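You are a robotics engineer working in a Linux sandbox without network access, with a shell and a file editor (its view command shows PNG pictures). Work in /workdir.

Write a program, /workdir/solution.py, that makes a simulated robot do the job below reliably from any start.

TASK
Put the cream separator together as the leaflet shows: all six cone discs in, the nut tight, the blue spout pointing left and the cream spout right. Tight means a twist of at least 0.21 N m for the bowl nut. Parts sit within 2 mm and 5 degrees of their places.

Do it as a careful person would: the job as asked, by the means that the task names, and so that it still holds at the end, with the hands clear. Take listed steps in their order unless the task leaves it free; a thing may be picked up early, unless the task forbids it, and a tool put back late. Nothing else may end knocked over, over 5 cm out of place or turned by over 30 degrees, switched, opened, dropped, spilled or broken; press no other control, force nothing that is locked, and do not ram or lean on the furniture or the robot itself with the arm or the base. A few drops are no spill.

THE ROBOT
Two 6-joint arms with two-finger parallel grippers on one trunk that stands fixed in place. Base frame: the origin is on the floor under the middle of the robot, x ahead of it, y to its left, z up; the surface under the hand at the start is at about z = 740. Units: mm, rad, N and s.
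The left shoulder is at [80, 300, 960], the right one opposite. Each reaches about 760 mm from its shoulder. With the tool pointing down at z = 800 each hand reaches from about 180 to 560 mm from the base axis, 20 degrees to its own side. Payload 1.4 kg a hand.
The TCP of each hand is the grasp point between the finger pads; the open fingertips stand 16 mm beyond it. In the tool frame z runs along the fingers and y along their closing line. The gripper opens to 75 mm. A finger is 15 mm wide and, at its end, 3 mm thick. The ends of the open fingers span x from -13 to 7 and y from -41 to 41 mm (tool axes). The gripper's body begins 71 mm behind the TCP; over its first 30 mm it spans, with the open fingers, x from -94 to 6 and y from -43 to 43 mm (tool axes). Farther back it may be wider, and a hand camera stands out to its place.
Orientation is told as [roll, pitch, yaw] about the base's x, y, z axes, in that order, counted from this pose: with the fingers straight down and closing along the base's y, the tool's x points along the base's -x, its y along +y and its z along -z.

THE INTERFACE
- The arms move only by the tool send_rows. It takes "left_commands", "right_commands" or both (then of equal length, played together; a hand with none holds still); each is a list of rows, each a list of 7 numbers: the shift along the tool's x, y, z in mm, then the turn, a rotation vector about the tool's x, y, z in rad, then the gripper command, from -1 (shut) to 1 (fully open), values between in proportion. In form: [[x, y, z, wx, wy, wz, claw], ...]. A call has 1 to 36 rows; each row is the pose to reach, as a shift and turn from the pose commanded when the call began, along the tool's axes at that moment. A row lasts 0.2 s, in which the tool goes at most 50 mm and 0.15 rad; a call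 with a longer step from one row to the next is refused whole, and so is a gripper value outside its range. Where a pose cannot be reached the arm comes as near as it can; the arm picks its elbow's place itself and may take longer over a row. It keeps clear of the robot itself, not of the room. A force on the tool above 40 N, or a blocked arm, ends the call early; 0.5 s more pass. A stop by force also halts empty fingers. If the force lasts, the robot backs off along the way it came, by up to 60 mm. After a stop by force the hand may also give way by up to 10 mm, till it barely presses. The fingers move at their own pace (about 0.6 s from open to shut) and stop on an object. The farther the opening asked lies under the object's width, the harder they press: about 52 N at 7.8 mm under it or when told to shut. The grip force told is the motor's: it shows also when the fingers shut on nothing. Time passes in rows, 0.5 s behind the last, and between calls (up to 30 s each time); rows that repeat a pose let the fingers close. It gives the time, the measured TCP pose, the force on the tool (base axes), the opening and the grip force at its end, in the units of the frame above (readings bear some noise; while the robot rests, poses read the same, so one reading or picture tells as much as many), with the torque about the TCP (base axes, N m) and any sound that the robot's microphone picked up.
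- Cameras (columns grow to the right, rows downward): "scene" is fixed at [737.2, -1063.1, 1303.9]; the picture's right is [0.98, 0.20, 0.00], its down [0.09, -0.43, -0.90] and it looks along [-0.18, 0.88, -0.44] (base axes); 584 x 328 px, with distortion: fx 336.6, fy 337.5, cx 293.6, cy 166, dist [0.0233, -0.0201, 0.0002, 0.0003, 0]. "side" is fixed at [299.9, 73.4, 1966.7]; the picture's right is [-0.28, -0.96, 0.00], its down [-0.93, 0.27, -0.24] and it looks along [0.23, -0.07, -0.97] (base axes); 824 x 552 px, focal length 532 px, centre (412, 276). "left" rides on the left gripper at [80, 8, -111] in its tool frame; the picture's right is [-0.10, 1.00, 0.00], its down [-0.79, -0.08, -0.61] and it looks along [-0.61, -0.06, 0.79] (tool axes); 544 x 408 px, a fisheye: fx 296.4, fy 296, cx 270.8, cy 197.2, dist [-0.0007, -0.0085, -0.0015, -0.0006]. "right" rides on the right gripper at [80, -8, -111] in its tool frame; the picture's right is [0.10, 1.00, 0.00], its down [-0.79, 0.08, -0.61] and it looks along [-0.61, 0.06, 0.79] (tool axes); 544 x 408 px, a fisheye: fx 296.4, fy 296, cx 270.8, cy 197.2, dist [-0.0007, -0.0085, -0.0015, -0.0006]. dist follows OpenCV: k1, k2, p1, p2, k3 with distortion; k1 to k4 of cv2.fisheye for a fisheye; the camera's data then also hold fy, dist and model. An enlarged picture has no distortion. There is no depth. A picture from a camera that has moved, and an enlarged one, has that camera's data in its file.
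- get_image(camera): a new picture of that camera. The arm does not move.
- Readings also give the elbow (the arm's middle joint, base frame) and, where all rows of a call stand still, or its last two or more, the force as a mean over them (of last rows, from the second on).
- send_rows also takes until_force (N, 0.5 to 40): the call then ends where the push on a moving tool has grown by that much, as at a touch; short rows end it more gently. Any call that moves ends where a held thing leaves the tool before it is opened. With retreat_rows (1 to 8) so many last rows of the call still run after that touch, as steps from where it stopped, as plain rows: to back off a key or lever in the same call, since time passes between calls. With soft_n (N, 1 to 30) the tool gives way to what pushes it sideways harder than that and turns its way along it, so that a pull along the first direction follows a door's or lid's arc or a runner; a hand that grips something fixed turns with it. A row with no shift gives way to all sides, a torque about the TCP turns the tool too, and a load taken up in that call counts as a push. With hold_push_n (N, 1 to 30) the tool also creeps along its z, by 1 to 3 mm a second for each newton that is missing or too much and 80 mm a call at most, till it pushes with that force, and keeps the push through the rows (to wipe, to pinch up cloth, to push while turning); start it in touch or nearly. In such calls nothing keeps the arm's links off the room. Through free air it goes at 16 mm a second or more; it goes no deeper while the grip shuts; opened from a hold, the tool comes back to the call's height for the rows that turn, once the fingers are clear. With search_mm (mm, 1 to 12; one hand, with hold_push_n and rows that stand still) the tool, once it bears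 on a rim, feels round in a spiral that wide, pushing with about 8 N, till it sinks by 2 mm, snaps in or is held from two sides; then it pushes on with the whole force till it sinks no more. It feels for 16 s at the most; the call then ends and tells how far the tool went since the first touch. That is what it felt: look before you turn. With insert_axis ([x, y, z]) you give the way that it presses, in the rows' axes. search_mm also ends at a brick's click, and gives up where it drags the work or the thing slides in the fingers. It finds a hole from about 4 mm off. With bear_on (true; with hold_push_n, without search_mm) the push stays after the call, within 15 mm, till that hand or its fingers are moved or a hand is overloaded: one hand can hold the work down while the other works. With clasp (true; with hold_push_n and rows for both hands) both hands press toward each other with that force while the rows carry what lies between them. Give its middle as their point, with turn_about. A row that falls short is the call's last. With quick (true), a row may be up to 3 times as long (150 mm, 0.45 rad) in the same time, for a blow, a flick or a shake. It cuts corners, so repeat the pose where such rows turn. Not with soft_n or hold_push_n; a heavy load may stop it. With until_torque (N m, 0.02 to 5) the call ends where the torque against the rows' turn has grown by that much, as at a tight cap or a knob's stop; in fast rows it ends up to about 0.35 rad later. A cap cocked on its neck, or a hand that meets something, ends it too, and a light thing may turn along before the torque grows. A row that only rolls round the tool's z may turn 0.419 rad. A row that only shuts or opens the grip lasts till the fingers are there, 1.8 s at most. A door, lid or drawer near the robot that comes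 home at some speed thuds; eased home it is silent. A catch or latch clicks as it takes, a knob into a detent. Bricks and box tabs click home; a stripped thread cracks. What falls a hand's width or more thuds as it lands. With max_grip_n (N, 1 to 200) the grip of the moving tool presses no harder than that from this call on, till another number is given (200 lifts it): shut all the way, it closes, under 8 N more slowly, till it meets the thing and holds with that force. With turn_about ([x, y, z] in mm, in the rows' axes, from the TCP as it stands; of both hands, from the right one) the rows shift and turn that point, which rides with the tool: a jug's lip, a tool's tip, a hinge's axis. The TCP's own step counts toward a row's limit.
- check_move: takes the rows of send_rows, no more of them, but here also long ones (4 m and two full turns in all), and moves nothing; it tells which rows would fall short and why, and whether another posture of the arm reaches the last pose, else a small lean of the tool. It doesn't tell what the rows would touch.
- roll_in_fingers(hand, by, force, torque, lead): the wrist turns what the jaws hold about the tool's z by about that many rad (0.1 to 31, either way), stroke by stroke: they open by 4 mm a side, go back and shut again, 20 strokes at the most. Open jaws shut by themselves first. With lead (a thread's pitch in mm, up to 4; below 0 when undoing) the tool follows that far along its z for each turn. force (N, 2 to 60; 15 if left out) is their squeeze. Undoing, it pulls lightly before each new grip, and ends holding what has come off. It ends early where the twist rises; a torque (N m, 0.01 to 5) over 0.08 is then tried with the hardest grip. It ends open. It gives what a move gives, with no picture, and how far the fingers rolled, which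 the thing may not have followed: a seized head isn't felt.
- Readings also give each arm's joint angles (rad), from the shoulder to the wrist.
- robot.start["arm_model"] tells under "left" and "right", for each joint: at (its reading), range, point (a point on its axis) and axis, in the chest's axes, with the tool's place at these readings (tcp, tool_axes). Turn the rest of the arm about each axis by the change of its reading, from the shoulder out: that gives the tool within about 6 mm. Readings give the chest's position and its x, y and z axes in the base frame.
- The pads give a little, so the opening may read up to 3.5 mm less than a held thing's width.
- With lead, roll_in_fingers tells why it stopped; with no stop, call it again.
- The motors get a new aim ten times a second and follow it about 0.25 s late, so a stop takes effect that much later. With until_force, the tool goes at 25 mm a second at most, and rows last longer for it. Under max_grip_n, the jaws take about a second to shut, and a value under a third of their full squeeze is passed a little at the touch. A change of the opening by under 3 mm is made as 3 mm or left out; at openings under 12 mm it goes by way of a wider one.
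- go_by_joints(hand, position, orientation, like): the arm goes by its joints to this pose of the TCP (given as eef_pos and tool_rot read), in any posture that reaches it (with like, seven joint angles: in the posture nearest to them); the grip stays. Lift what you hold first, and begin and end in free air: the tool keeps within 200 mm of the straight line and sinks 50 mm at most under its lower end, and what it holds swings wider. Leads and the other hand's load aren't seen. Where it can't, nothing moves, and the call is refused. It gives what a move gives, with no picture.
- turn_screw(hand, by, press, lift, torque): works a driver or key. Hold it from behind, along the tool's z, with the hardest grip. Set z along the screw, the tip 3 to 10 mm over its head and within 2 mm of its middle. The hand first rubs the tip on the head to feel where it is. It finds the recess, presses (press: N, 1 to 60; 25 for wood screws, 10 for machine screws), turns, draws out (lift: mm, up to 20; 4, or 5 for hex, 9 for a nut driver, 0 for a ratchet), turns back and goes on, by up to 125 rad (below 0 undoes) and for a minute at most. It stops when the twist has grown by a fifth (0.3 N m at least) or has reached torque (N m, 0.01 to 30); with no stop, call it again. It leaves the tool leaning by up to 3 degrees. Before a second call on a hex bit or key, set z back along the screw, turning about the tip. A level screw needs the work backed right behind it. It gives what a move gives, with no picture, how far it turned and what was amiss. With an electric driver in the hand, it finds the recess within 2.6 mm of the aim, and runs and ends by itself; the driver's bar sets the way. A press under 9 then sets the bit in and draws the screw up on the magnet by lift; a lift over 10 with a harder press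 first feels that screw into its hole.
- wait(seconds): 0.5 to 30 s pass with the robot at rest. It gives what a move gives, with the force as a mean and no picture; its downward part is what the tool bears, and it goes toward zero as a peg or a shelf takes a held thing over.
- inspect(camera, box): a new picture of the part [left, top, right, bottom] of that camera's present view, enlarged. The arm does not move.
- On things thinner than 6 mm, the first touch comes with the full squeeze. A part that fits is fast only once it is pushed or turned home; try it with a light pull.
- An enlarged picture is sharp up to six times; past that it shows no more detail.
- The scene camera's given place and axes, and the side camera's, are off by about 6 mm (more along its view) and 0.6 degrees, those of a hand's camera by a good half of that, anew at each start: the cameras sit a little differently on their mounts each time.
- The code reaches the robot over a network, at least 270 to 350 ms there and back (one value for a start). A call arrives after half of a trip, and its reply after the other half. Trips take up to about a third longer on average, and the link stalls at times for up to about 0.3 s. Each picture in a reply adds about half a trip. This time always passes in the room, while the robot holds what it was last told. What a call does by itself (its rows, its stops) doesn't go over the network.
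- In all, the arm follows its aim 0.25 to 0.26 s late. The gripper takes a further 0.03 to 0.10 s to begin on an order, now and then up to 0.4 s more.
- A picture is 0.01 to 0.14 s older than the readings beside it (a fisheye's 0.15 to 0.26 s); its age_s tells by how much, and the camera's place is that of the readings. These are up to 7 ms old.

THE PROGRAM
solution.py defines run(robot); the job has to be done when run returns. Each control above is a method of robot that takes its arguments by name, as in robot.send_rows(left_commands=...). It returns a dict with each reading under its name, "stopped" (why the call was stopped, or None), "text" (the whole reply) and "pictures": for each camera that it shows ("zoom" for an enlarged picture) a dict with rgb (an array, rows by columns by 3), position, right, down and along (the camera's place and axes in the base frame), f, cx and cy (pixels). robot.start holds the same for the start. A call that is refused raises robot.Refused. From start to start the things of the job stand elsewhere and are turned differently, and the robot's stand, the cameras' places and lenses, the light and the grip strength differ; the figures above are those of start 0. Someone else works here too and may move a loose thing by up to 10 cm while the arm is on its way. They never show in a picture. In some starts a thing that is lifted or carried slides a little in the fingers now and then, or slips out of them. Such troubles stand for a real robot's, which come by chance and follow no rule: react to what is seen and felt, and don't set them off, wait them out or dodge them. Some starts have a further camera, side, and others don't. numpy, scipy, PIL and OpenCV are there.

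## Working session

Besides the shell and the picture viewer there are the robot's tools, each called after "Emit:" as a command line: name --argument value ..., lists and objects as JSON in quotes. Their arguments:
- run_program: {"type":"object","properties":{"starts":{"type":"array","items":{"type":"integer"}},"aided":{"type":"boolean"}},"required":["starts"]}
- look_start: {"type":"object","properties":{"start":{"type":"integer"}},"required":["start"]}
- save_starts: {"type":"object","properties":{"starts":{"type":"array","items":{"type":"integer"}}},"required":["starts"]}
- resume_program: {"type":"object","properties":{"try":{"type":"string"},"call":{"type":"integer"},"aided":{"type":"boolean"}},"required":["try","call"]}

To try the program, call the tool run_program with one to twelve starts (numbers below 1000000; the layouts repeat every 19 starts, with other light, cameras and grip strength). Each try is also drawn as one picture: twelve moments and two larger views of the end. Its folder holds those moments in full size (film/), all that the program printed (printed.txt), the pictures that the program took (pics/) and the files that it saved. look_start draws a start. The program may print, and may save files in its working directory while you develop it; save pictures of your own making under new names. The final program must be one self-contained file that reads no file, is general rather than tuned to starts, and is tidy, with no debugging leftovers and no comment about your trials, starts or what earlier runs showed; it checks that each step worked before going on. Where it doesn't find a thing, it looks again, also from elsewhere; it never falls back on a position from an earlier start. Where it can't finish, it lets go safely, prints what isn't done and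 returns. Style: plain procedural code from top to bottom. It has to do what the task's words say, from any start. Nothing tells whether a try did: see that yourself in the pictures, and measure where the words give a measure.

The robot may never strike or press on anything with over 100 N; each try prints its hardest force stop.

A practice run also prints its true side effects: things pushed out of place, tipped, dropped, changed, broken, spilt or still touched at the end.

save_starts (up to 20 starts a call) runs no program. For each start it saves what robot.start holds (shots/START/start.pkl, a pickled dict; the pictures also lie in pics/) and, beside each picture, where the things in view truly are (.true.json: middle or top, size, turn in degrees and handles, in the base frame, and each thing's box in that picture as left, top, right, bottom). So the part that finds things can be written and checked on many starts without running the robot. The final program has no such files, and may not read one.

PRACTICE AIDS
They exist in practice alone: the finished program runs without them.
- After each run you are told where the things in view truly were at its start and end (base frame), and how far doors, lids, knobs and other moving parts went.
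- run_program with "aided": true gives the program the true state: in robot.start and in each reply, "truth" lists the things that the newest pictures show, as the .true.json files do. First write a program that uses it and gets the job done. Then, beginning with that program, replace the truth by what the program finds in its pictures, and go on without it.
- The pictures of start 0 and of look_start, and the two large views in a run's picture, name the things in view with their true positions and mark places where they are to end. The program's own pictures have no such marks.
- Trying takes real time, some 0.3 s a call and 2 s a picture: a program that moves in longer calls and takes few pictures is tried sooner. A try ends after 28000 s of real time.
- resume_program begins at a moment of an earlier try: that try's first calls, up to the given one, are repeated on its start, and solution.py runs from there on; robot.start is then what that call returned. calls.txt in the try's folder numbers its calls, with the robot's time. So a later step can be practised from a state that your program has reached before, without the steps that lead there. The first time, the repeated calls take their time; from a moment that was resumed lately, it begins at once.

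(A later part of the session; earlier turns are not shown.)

View /workdir/runs/002_start0/pics/001_zoom.png

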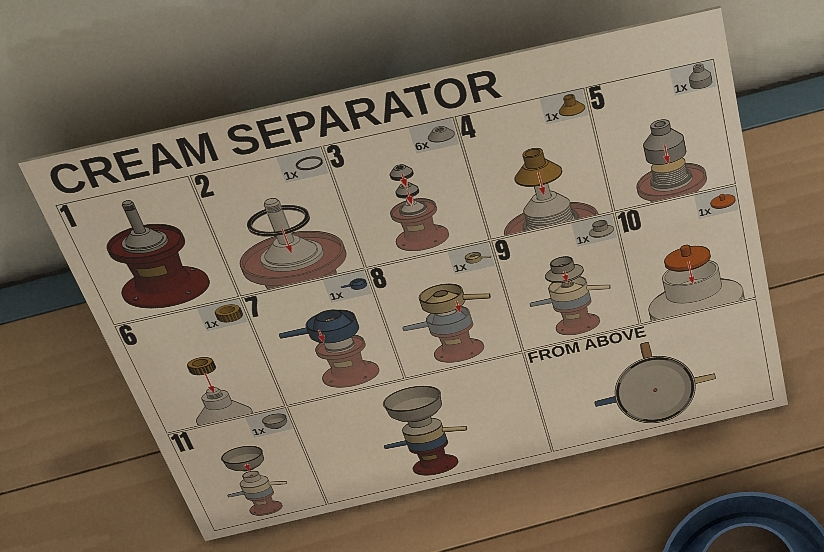

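View /workdir/runs/002_start0/pics/002_zoom.png

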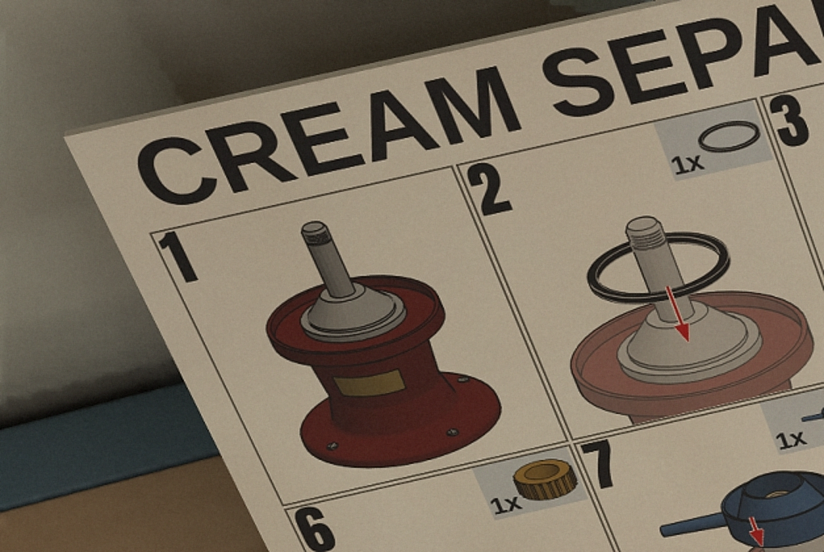

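View /workdir/runs/002_start0/pics/003_zoom.png

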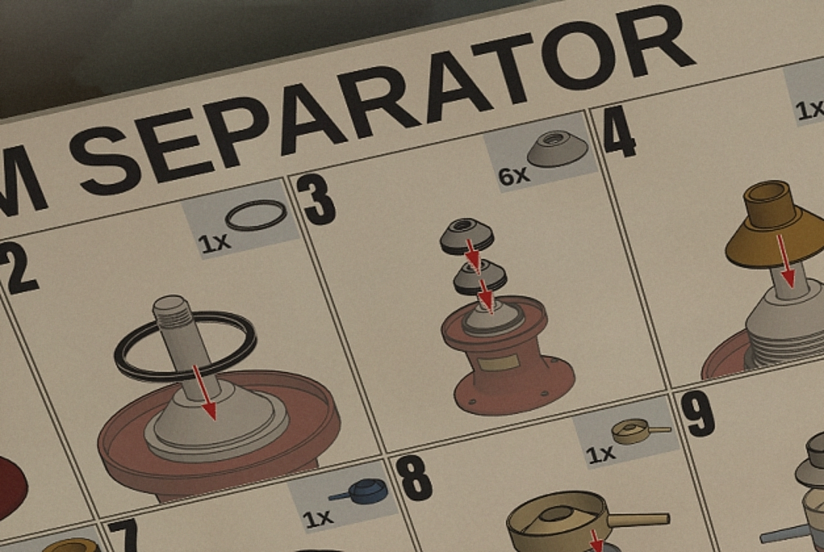

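View /workdir/runs/002_start0/pics/004_zoom.png

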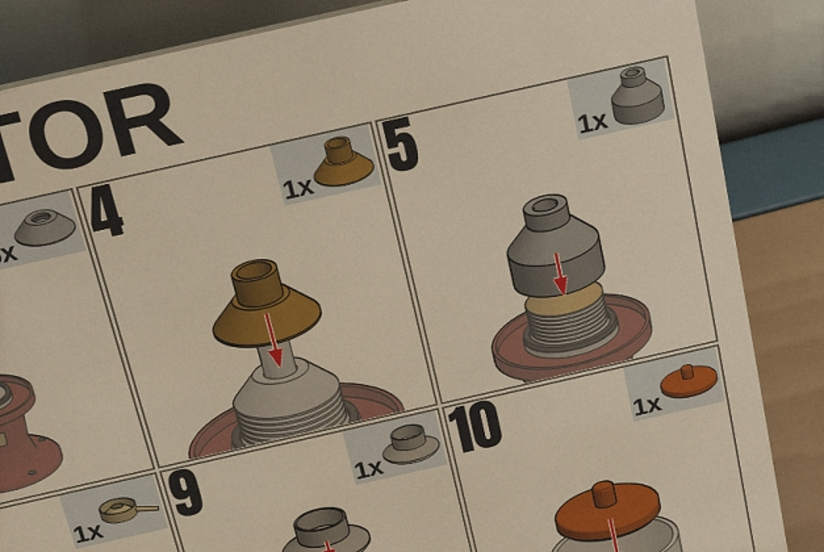

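View /workdir/runs/002_start0/pics/005_zoom.png

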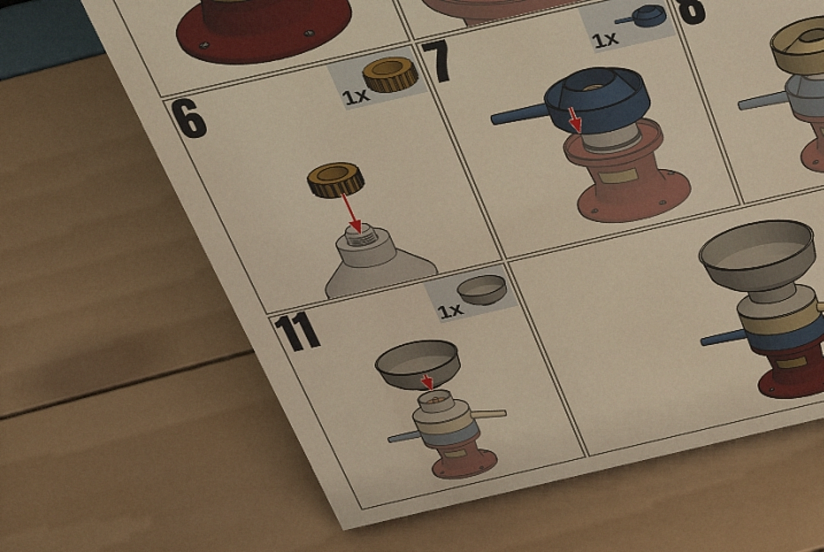

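View /workdir/runs/002_start0/pics/006_zoom.png

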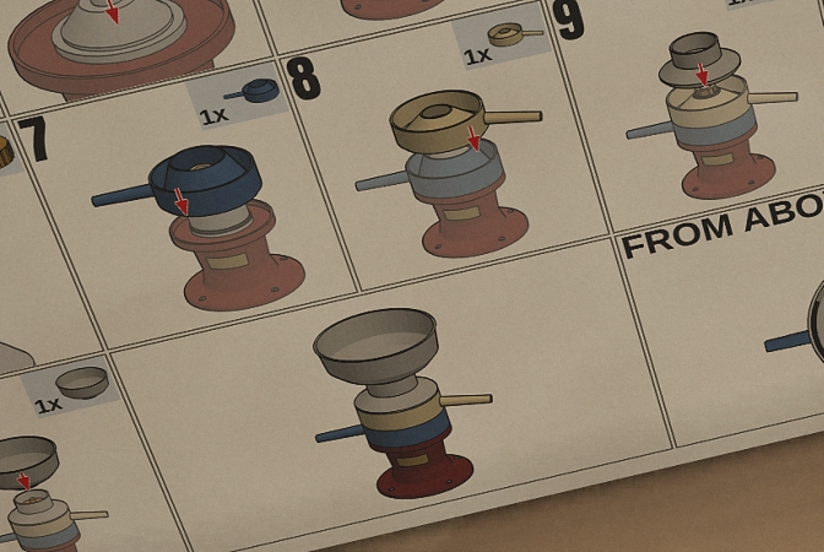

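View /workdir/runs/002_start0/pics/007_zoom.png

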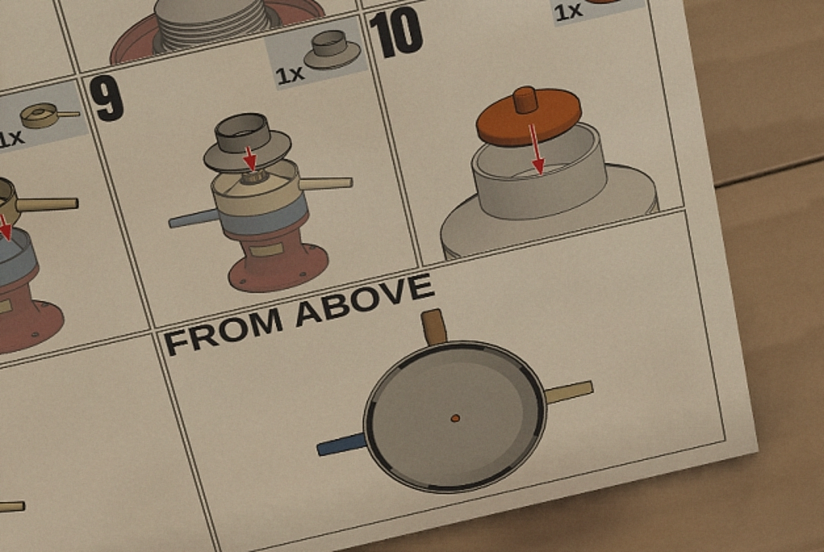

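View /workdir/runs/002_start0/pics/008_zoom.png

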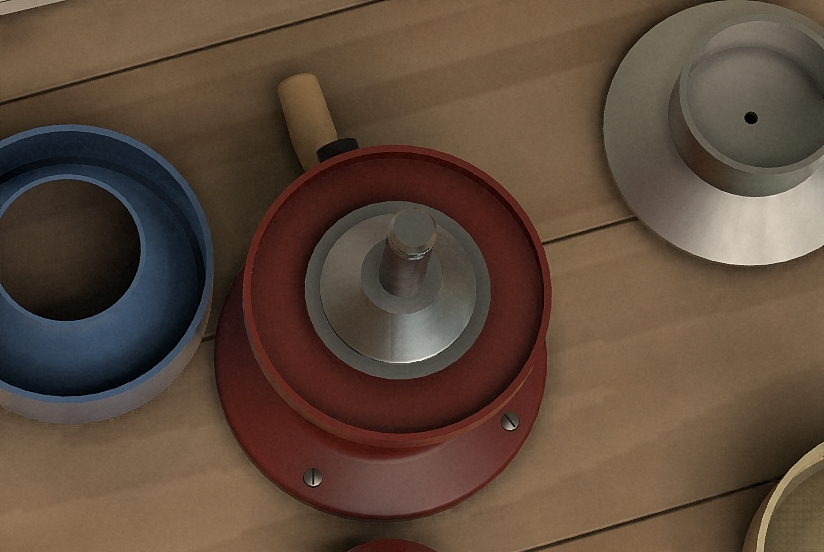

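View /workdir/runs/002_start0/pics/013_zoom.png

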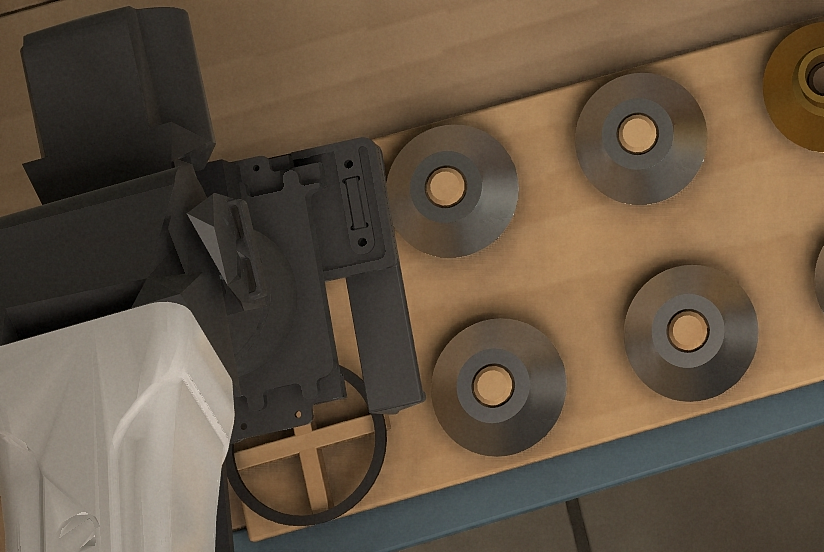

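View /workdir/runs/002_start0/pics/014_zoom.png

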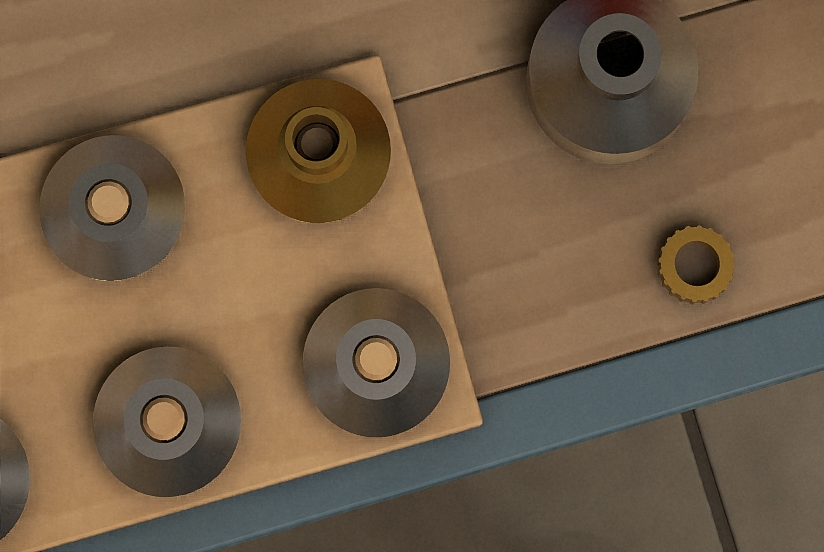

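View /workdir/runs/002_start0/pics/017_zoom.png

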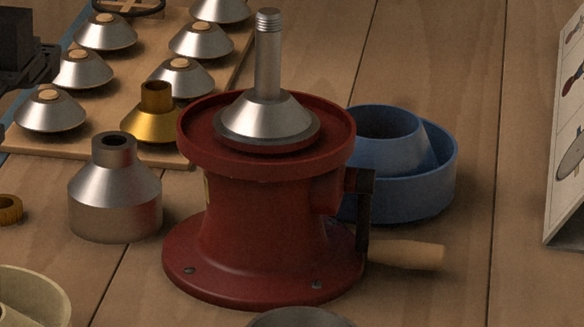

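View /workdir/runs/002_start0/pics/019_zoom.png

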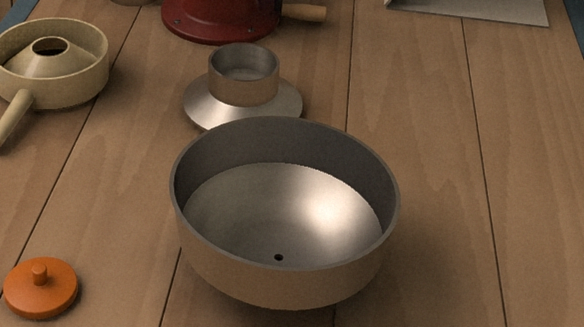

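View /workdir/runs/002_start0/film.png

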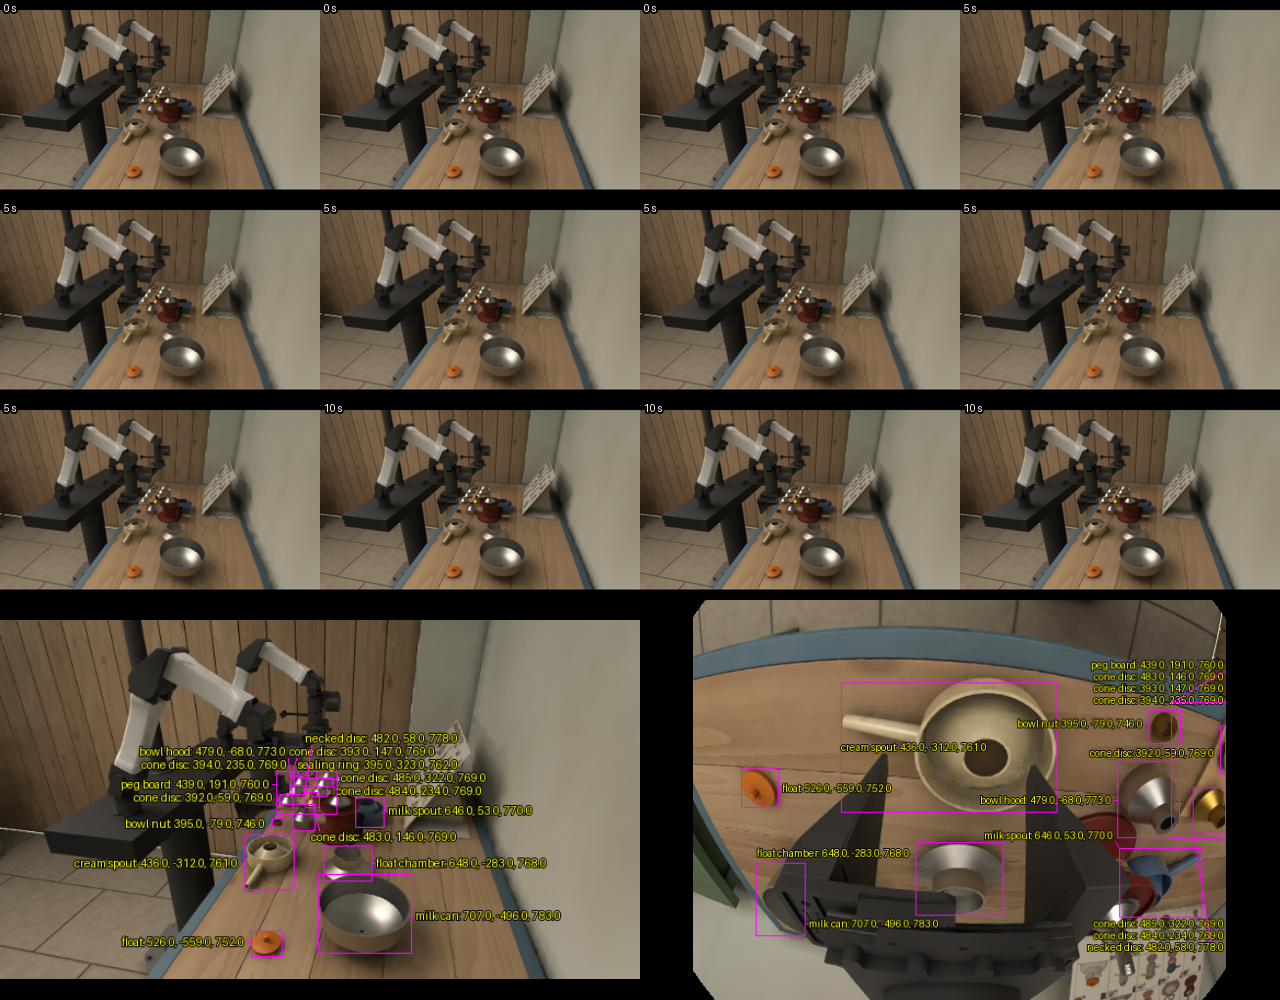

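```bash
cd /workdir; mkdir -p tmp; cat > /tmp/a.py <<'E'
import pickle, numpy as np, cv2
from PIL import Image
for cam,sz,cols in (('scene',(438,246),4),('side',(412,276),4),('right',(408,306),4),('left',(408,306),4)):
    ims=[]
    for s in range(19):
        st=pickle.load(open(f'shots/{s}/start.pkl','rb'))
        im=cv2.resize(st['pictures'][cam]['rgb'],sz,interpolation=cv2.INTER_AREA)
        cv2.putText(im,str(s),(5,20),0,0.7,(255,255,0),2)
        ims.append(im)
    while len(ims)%cols: ims.append(ims[0]*0)
    Image.fromarray(np.vstack([np.hstack(ims[i:i+cols]) for i in range(0,len(ims),cols)])).save(f'tmp/m_{cam}.png')
E
python3 /tmp/a.py
```

```text
(no output)
```

View /workdir/tmp/m_scene.png

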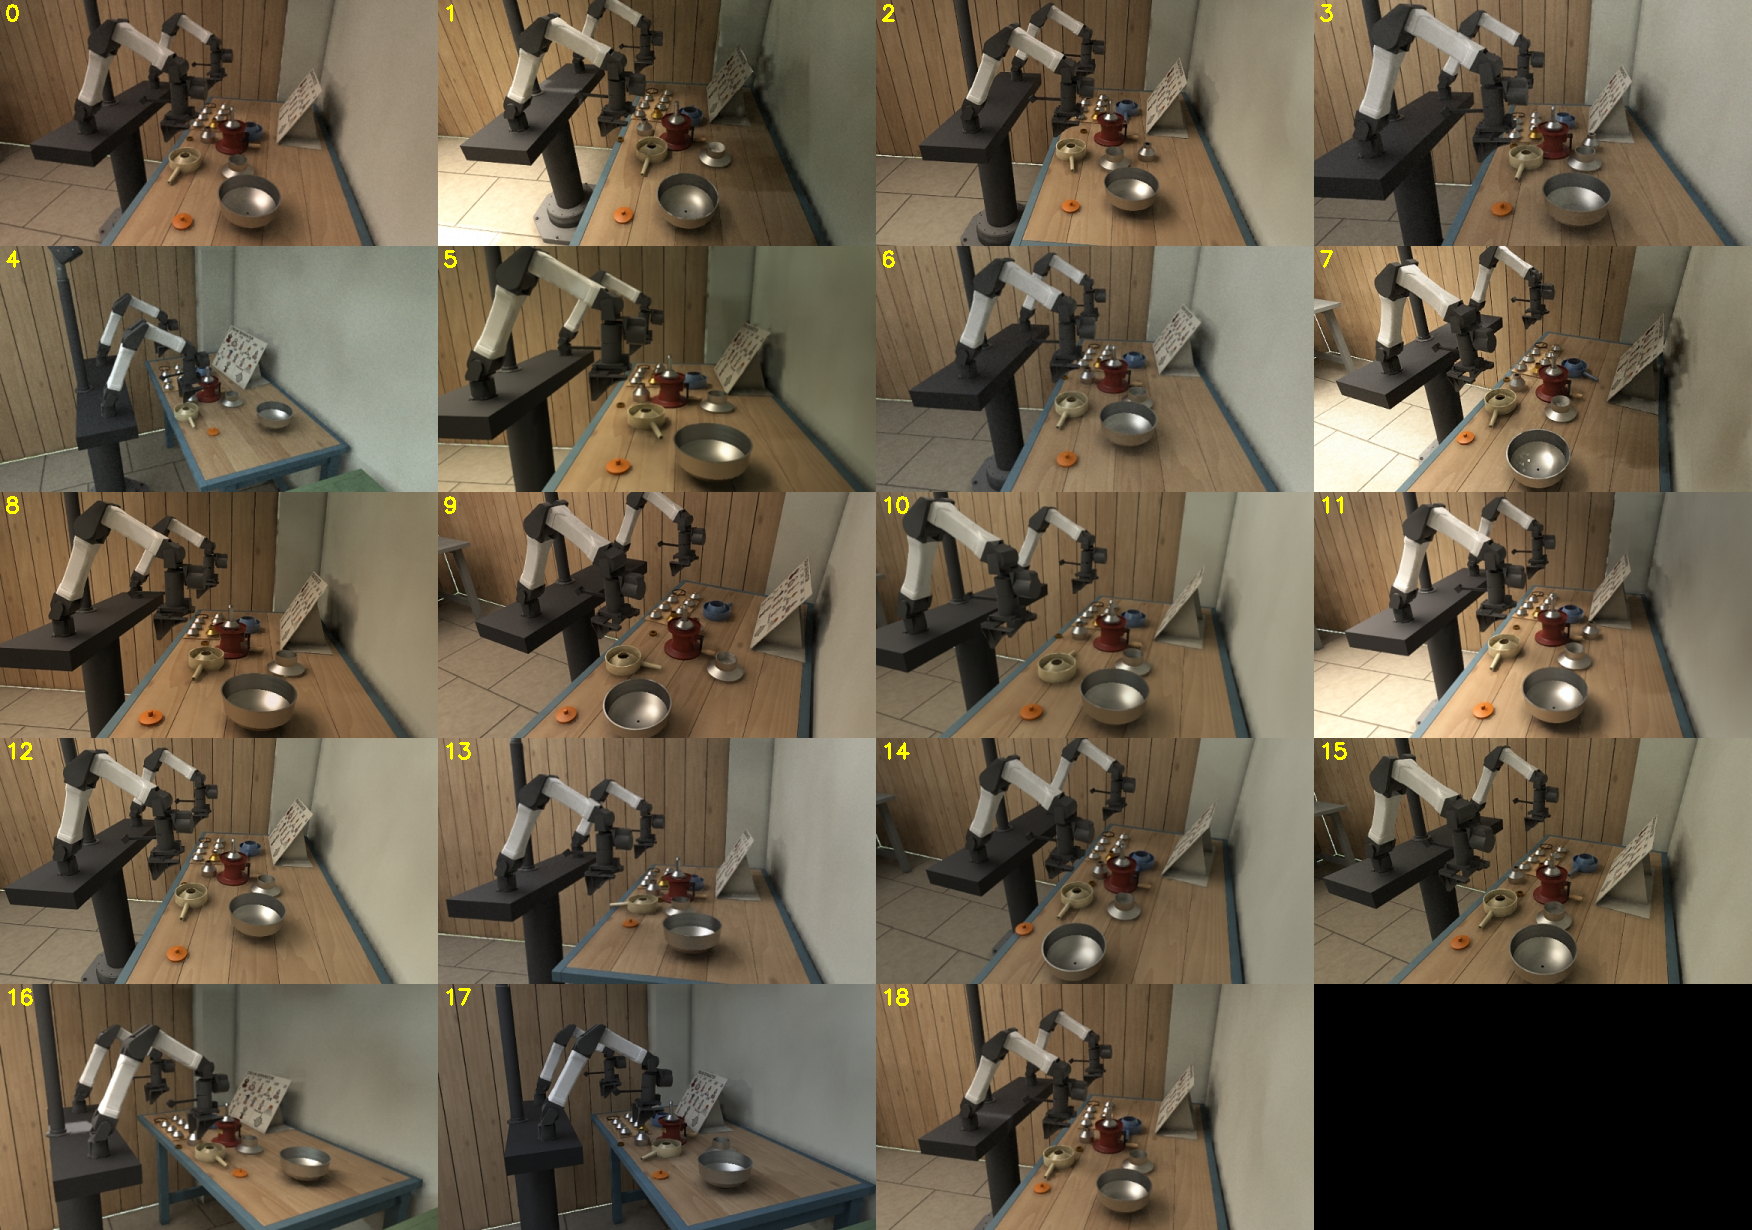

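View /workdir/tmp/m_side.png

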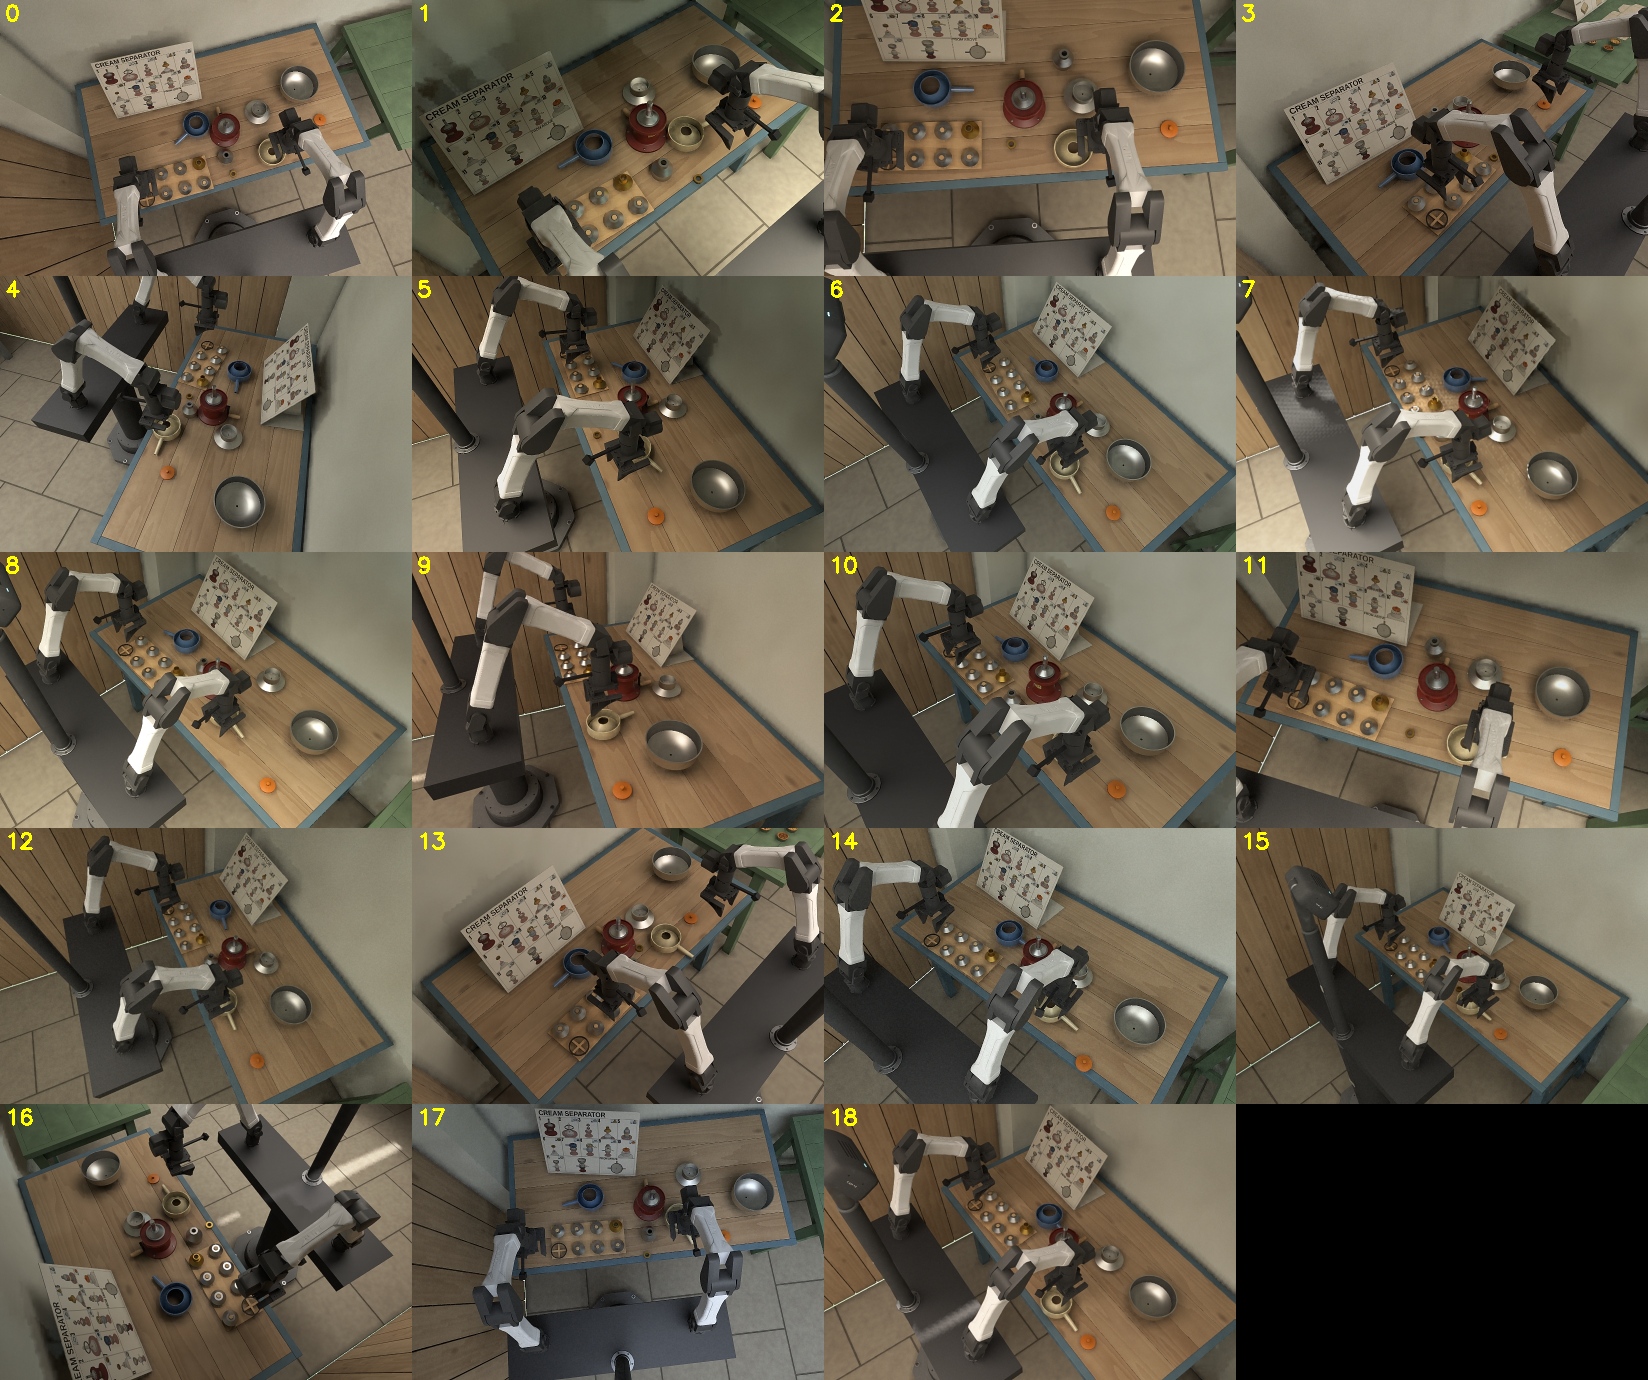

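Emit:
save_starts --starts '[19,20,21,22,23,24,25,26,27,28,29,30,31,32,33,34,35,36,37,38]'

```text
shots/19: start.pkl, pics/000_scene.true.json, pics/000_right.true.json, pics/000_left.true.json, pics/000_side.true.json
shots/20: start.pkl, pics/000_scene.true.json, pics/000_right.true.json, pics/000_left.true.json, pics/000_side.true.json
shots/21: start.pkl, pics/000_scene.true.json, pics/000_right.true.json, pics/000_left.true.json, pics/000_side.true.json
shots/22: start.pkl, pics/000_scene.true.json, pics/000_right.true.json, pics/000_left.true.json, pics/000_side.true.json
shots/23: start.pkl, pics/000_scene.true.json, pics/000_right.true.json, pics/000_left.true.json, pics/000_side.true.json
shots/24: start.pkl, pics/000_scene.true.json, pics/000_right.true.json, pics/000_left.true.json, pics/000_side.true.json
shots/25: start.pkl, pics/000_scene.true.json, pics/000_right.true.json, pics/000_left.true.json, pics/000_side.true.json
shots/26: start.pkl, pics/000_scene.true.json, pics/000_right.true.json, pics/000_left.true.json, pics/000_side.true.json
shots/27: start.pkl, pics/000_scene.true.json, pics/000_right.true.json, pics/000_left.true.json, pics/000_side.true.json
shots/28: start.pkl, pics/000_scene.true.json, pics/000_right.true.json, pics/000_left.true.json, pics/000_side.true.json
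shots/29: start.pkl, pics/000_scene.true.json, pics/000_right.true.json, pics/000_left.true.json, pics/000_side.true.json
shots/30: start.pkl, pics/000_scene.true.json, pics/000_right.true.json, pics/000_left.true.json, pics/000_side.true.json
shots/31: start.pkl, pics/000_scene.true.json, pics/000_right.true.json, pics/000_left.true.json, pics/000_side.true.json
shots/32: start.pkl, pics/000_scene.true.json, pics/000_right.true.json, pics/000_left.true.json, pics/000_side.true.json
shots/33: start.pkl, pics/000_scene.true.json, pics/000_right.true.json, pics/000_left.true.json, pics/000_side.true.json
shots/34: start.pkl, pics/000_scene.true.json, pics/000_right.true.json, pics/000_left.true.json, pics/000_side.true.json
shots/35: start.pkl, pics/000_scene.true.json, pics/000_right.true.json, pics/000_left.true.json, pics/000_side.true.json
shots/36: start.pkl, pics/000_scene.true.json, pics/000_right.true.json, pics/000_left.true.json, pics/000_side.true.json
shots/37: start.pkl, pics/000_scene.true.json, pics/000_right.true.json, pics/000_left.true.json, pics/000_side.true.json
shots/38: start.pkl, pics/000_scene.true.json, pics/000_right.true.json, pics/000_left.true.json, pics/000_side.true.json
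```

Emit:
look_start --start 17

```text
clock: 0.0
left_eef_pos: [396.7, 300.7, 883.9]
left_tool_rot: [-0.005, 0.002, -0.002]
left_ft_force: [-0.7, 0.5, 0.2]
left_ft_torque: [-0.02, -0.02, -0.02]
left_grip_width: 75.0
left_gripper_force: 0.1
left_joint angles: [-0.003, 0.468, 0.0, 1.632, 1.044, 1.566, -0.005]
left_elbow: [198.9, 300.0, 1195.8]
right_eef_pos: [399.2, -300.6, 883.8]
right_tool_rot: [0.005, -0.007, 0.0]
right_ft_force: [-0.2, -0.5, 0.5]
right_ft_torque: [0.01, 0.02, 0.06]
right_grip_width: 75.0
right_gripper_force: 0.1
right_joint angles: [-0.003, 0.469, 0.0, 1.627, 1.038, 1.566, -0.003]
right_elbow: [198.9, -301.2, 1195.0]
chest position: [-0.2, -0.1, 960.1]
chest axes: [[1.0, 0.0, 0.0], [0.0, 1.0, 0.0], [0.0, 0.0, 1.0]]
pictures: runs/004_start17/pics/000_scene.png, runs/004_start17/pics/000_right.png, runs/004_start17/pics/000_left.png, runs/004_start17/pics/000_side.png
```

View /workdir/runs/004_start17/pics/000_side.png

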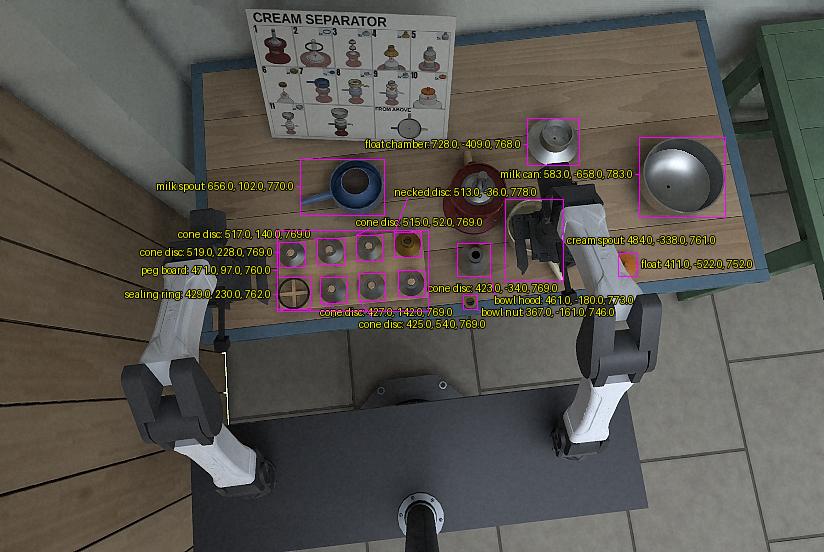

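```bash
cd /workdir; cat > /tmp/a.py <<'E'
import pickle, json, glob, numpy as np
for s in (0,19,38,1,20,17,36):
    st=pickle.load(open(f'shots/{s}/start.pkl','rb'))
    P=st['pictures']
    print('START',s,list(P), st['left_eef_pos'], st['right_eef_pos'], 'scene',P['scene']['position'], P['scene']['f'], P['scene']['rgb'].shape, 'side', P['side']['position'], P['side']['f'], P['left']['f'],P['left']['cx'],P['left']['cy'],P['left']['dist'])
    seen={}
    for f in glob.glob(f'shots/{s}/pics/*.true.json'):
        for t in json.load(open(f))['things']:
            seen[(t['name'],tuple(t['centre']))]=t
    print('   ', '; '.join(f"{t['name']} {[int(c) for c in t['centre']]} {t['yaw']:.0f}" for k,t in sorted(seen.items()) if t['name'] not in('cone disc',)))
E
python3 /tmp/a.py; which gcc g++ cc clang; python3 -c "import numba" ; python3 -c "import matplotlib"; python3 -c "import torch"; python3 -c "import sklearn"; pip list 2>/dev/null
```

```text
START 0 ['scene', 'right', 'left', 'side'] [395.8, 301.6, 884.8] [396.9, -299.0, 883.8] scene [  737.2 -1063.1  1303.9] 336.6 (328, 584, 3) side [ 299.9   73.4 1966.7] 532.2 296.4 270.8 197.2 [-0.0007 -0.0085 -0.0015 -0.0006]
    bowl hood [479, -68, 773] -83; bowl nut [395, -79, 746] -22; cream spout [436, -312, 761] -96; float [526, -559, 752] -35; float chamber [648, -283, 768] 103; milk can [707, -496, 783] -154; milk spout [646, 53, 770] 117; necked disc [482, 58, 778] -91; peg board [439, 191, 760] -91; sealing ring [395, 323, 762] -91
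START 19 ['scene', 'right', 'left', 'side'] [395.9, 301.7, 885.0] [397.0, -299.2, 884.0] scene [  170.2 -1059.2  1259.2] 353.2 (328, 584, 3) side [ 889.  -797.3 1638. ] 543.0 296.4 270.8 197.2 [-0.0007 -0.0085 -0.0015 -0.0006]
    bowl hood [479, -68, 773] -83; bowl nut [395, -79, 746] -22; cream spout [436, -312, 761] -96; float [526, -559, 752] -35; float chamber [648, -283, 768] 103; milk can [707, -496, 783] -154; milk spout [646, 53, 770] 117; necked disc [482, 58, 778] -91; peg board [439, 191, 760] -91; sealing ring [395, 323, 762] -91
START 38 ['scene', 'right', 'left', 'side'] [395.8, 299.8, 884.7] [397.5, -299.9, 883.9] scene [  32.2  -10.3 1495.1] 277.7 (328, 584, 3) side [ 850.5 -782.8 1674.3] 528.1 296.4 270.8 197.2 [-0.0007 -0.0085 -0.0015 -0.0006]
    bowl hood [479, -68, 773] -83; bowl nut [395, -79, 746] -22; cream spout [436, -312, 761] -96; float [526, -559, 752] -35; float chamber [648, -283, 768] 103; milk can [707, -496, 783] -154; milk spout [646, 53, 770] 117; necked disc [482, 58, 778] -91; peg board [439, 191, 760] -91; sealing ring [395, 323, 762] -91
START 1 ['scene', 'right', 'left', 'side'] [397.7, 300.3, 884.3] [398.6, -299.5, 883.7] scene [  687.2 -1068.1  1399.1] 345.0 (328, 584, 3) side [ 151.5  341.4 1818.1] 724.8 296.4 270.8 197.2 [-0.0007 -0.0085 -0.0015 -0.0006]
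    bowl hood [502, -100, 773] -138; bowl nut [409, -176, 746] -9; cream spout [554, -289, 761] -96; float [515, -559, 752] 7; float chamber [805, -247, 768] 73; milk can [701, -527, 783] 81; milk spout [705, 67, 770] 84; necked disc [541, 29, 778] -96; peg board [510, 165, 760] -96; sealing ring [478, 301, 762] -96
START 20 ['scene', 'right', 'left', 'side'] [397.8, 301.7, 883.8] [399.2, -299.9, 883.8] scene [  589.9 -1129.8  1252.9] 352.8 (328, 584, 3) side [ 159.4  355.9 1813.4] 729.5 296.4 270.8 197.2 [-0.0007 -0.0085 -0.0015 -0.0006]
    bowl hood [502, -100, 773] -138; bowl nut [409, -176, 746] -9; cream spout [554, -289, 761] -96; float [515, -559, 752] 7; float chamber [805, -247, 768] 73; milk can [701, -527, 783] 81; milk spout [705, 67, 770] 84; necked disc [541, 29, 778] -96; peg board [510, 165, 760] -96; sealing ring [478, 301, 762] -96
START 17 ['scene', 'right', 'left', 'side'] [396.7, 300.7, 883.9] [399.2, -300.6, 883.8] scene [   17.2 -1512.7  1243.1] 437.3 (328, 584, 3) side [ 208.6  -17.4 1954.6] 539.6 296.4 270.8 197.2 [-0.0007 -0.0085 -0.0015 -0.0006]
    bowl hood [461, -180, 773] 29; bowl nut [367, -161, 746] -71; cream spout [484, -338, 761] -159; float [411, -522, 752] -177; float chamber [728, -409, 768] 84; milk can [583, -658, 783] 157; milk spout [656, 102, 770] 98; necked disc [513, -36, 778] -91; peg board [471, 97, 760] -91; sealing ring [429, 230, 762] -91
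START 36 ['scene', 'right', 'left', 'side'] [396.7, 298.0, 883.8] [399.3, -300.7, 883.7] scene [  22.1  -23.5 1487.1] 245.8 (328, 584, 3) side [  861.6 -1053.5  1504.4] 594.4 296.4 270.8 197.2 [-0.0007 -0.0085 -0.0015 -0.0006]
    bowl hood [461, -180, 773] 29; bowl nut [367, -161, 746] -71; cream spout [484, -338, 761] -159; float [411, -522, 752] -177; float chamber [728, -409, 768] 84; milk can [583, -658, 783] 157; milk spout [656, 102, 770] 98; necked disc [513, -36, 778] -91; peg board [471, 97, 760] -91; sealing ring [429, 230, 762] -91which: no gcc in (/usr/local/sbin:/usr/local/bin:/usr/sbin:/usr/bin:/sbin:/bin)
which: no g++ in (/usr/local/sbin:/usr/local/bin:/usr/sbin:/usr/bin:/sbin:/bin)
which: no cc in (/usr/local/sbin:/usr/local/bin:/usr/sbin:/usr/bin:/sbin:/bin)
which: no clang in (/usr/local/sbin:/usr/local/bin:/usr/sbin:/usr/bin:/sbin:/bin)
Traceback (most recent call last):
  File "<string>", line 1, in <module>
    import numba
ModuleNotFoundError: No module named 'numba'
Traceback (most recent call last):
  File "<string>", line 1, in <module>
    import matplotlib
ModuleNotFoundError: No module named 'matplotlib'
Traceback (most recent call last):
  File "<string>", line 1, in <module>
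    import torch
ModuleNotFoundError: No module named 'torch'
Traceback (most recent call last):
  File "<string>", line 1, in <module>
    import sklearn
ModuleNotFoundError: No module named 'sklearn'
```

Emit:
save_starts --starts '[39,40,41,42,43,44,45,46,47,48,49,50,51,52,53,54,55,56,57,58]'

```text
shots/39: start.pkl, pics/000_scene.true.json, pics/000_right.true.json, pics/000_left.true.json, pics/000_side.true.json
shots/40: start.pkl, pics/000_scene.true.json, pics/000_right.true.json, pics/000_left.true.json, pics/000_side.true.json
shots/41: start.pkl, pics/000_scene.true.json, pics/000_right.true.json, pics/000_left.true.json, pics/000_side.true.json
shots/42: start.pkl, pics/000_scene.true.json, pics/000_right.true.json, pics/000_left.true.json, pics/000_side.true.json
shots/43: start.pkl, pics/000_scene.true.json, pics/000_right.true.json, pics/000_left.true.json, pics/000_side.true.json
shots/44: start.pkl, pics/000_scene.true.json, pics/000_right.true.json, pics/000_left.true.json, pics/000_side.true.json
shots/45: start.pkl, pics/000_scene.true.json, pics/000_right.true.json, pics/000_left.true.json, pics/000_side.true.json
shots/46: start.pkl, pics/000_scene.true.json, pics/000_right.true.json, pics/000_left.true.json, pics/000_side.true.json
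shots/47: start.pkl, pics/000_scene.true.json, pics/000_right.true.json, pics/000_left.true.json, pics/000_side.true.json
shots/48: start.pkl, pics/000_scene.true.json, pics/000_right.true.json, pics/000_left.true.json, pics/000_side.true.json
shots/49: start.pkl, pics/000_scene.true.json, pics/000_right.true.json, pics/000_left.true.json, pics/000_side.true.json
shots/50: start.pkl, pics/000_scene.true.json, pics/000_right.true.json, pics/000_left.true.json, pics/000_side.true.json
shots/51: start.pkl, pics/000_scene.true.json, pics/000_right.true.json, pics/000_left.true.json, pics/000_side.true.json
shots/52: start.pkl, pics/000_scene.true.json, pics/000_right.true.json, pics/000_left.true.json, pics/000_side.true.json
shots/53: start.pkl, pics/000_scene.true.json, pics/000_right.true.json, pics/000_left.true.json, pics/000_side.true.json
shots/54: start.pkl, pics/000_scene.true.json, pics/000_right.true.json, pics/000_left.true.json, pics/000_side.true.json
shots/55: start.pkl, pics/000_scene.true.json, pics/000_right.true.json, pics/000_left.true.json, pics/000_side.true.json
shots/56: start.pkl, pics/000_scene.true.json, pics/000_right.true.json, pics/000_left.true.json, pics/000_side.true.json
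shots/57: start.pkl, pics/000_scene.true.json, pics/000_right.true.json, pics/000_left.true.json, pics/000_side.true.json
shots/58: start.pkl, pics/000_scene.true.json, pics/000_right.true.json, pics/000_left.true.json, pics/000_side.true.json
```

Emit:
save_starts --starts '[1001,20345,31337,40404,55555,67890,123456,234567,345678,456789,567890,678901,789012,890123,901234,999999,777777,500000,250000,100000]'

```text
shots/1001: start.pkl, pics/000_scene.true.json, pics/000_right.true.json, pics/000_left.true.json, pics/000_side.true.json
shots/20345: start.pkl, pics/000_scene.true.json, pics/000_right.true.json, pics/000_left.true.json, pics/000_side.true.json
shots/31337: start.pkl, pics/000_scene.true.json, pics/000_right.true.json, pics/000_left.true.json, pics/000_side.true.json
shots/40404: start.pkl, pics/000_scene.true.json, pics/000_right.true.json, pics/000_left.true.json, pics/000_side.true.json
shots/55555: start.pkl, pics/000_scene.true.json, pics/000_right.true.json, pics/000_left.true.json, pics/000_side.true.json
shots/67890: start.pkl, pics/000_scene.true.json, pics/000_right.true.json, pics/000_left.true.json, pics/000_side.true.json
shots/123456: start.pkl, pics/000_scene.true.json, pics/000_right.true.json, pics/000_left.true.json, pics/000_side.true.json
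shots/234567: start.pkl, pics/000_scene.true.json, pics/000_right.true.json, pics/000_left.true.json, pics/000_side.true.json
shots/345678: start.pkl, pics/000_scene.true.json, pics/000_right.true.json, pics/000_left.true.json, pics/000_side.true.json
shots/456789: start.pkl, pics/000_scene.true.json, pics/000_right.true.json, pics/000_left.true.json, pics/000_side.true.json
shots/567890: start.pkl, pics/000_scene.true.json, pics/000_right.true.json, pics/000_left.true.json, pics/000_side.true.json
shots/678901: start.pkl, pics/000_scene.true.json, pics/000_right.true.json, pics/000_left.true.json, pics/000_side.true.json
shots/789012: start.pkl, pics/000_scene.true.json, pics/000_right.true.json, pics/000_left.true.json, pics/000_side.true.json
shots/890123: start.pkl, pics/000_scene.true.json, pics/000_right.true.json, pics/000_left.true.json, pics/000_side.true.json
shots/901234: start.pkl, pics/000_scene.true.json, pics/000_right.true.json, pics/000_left.true.json, pics/000_side.true.json
shots/999999: start.pkl, pics/000_scene.true.json, pics/000_right.true.json, pics/000_left.true.json, pics/000_side.true.json
shots/777777: start.pkl, pics/000_scene.true.json, pics/000_right.true.json, pics/000_left.true.json, pics/000_side.true.json
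shots/500000: start.pkl, pics/000_scene.true.json, pics/000_right.true.json, pics/000_left.true.json, pics/000_side.true.json
shots/250000: start.pkl, pics/000_scene.true.json, pics/000_right.true.json, pics/000_left.true.json, pics/000_side.true.json
shots/100000: start.pkl, pics/000_scene.true.json, pics/000_right.true.json, pics/000_left.true.json, pics/000_side.true.json
```

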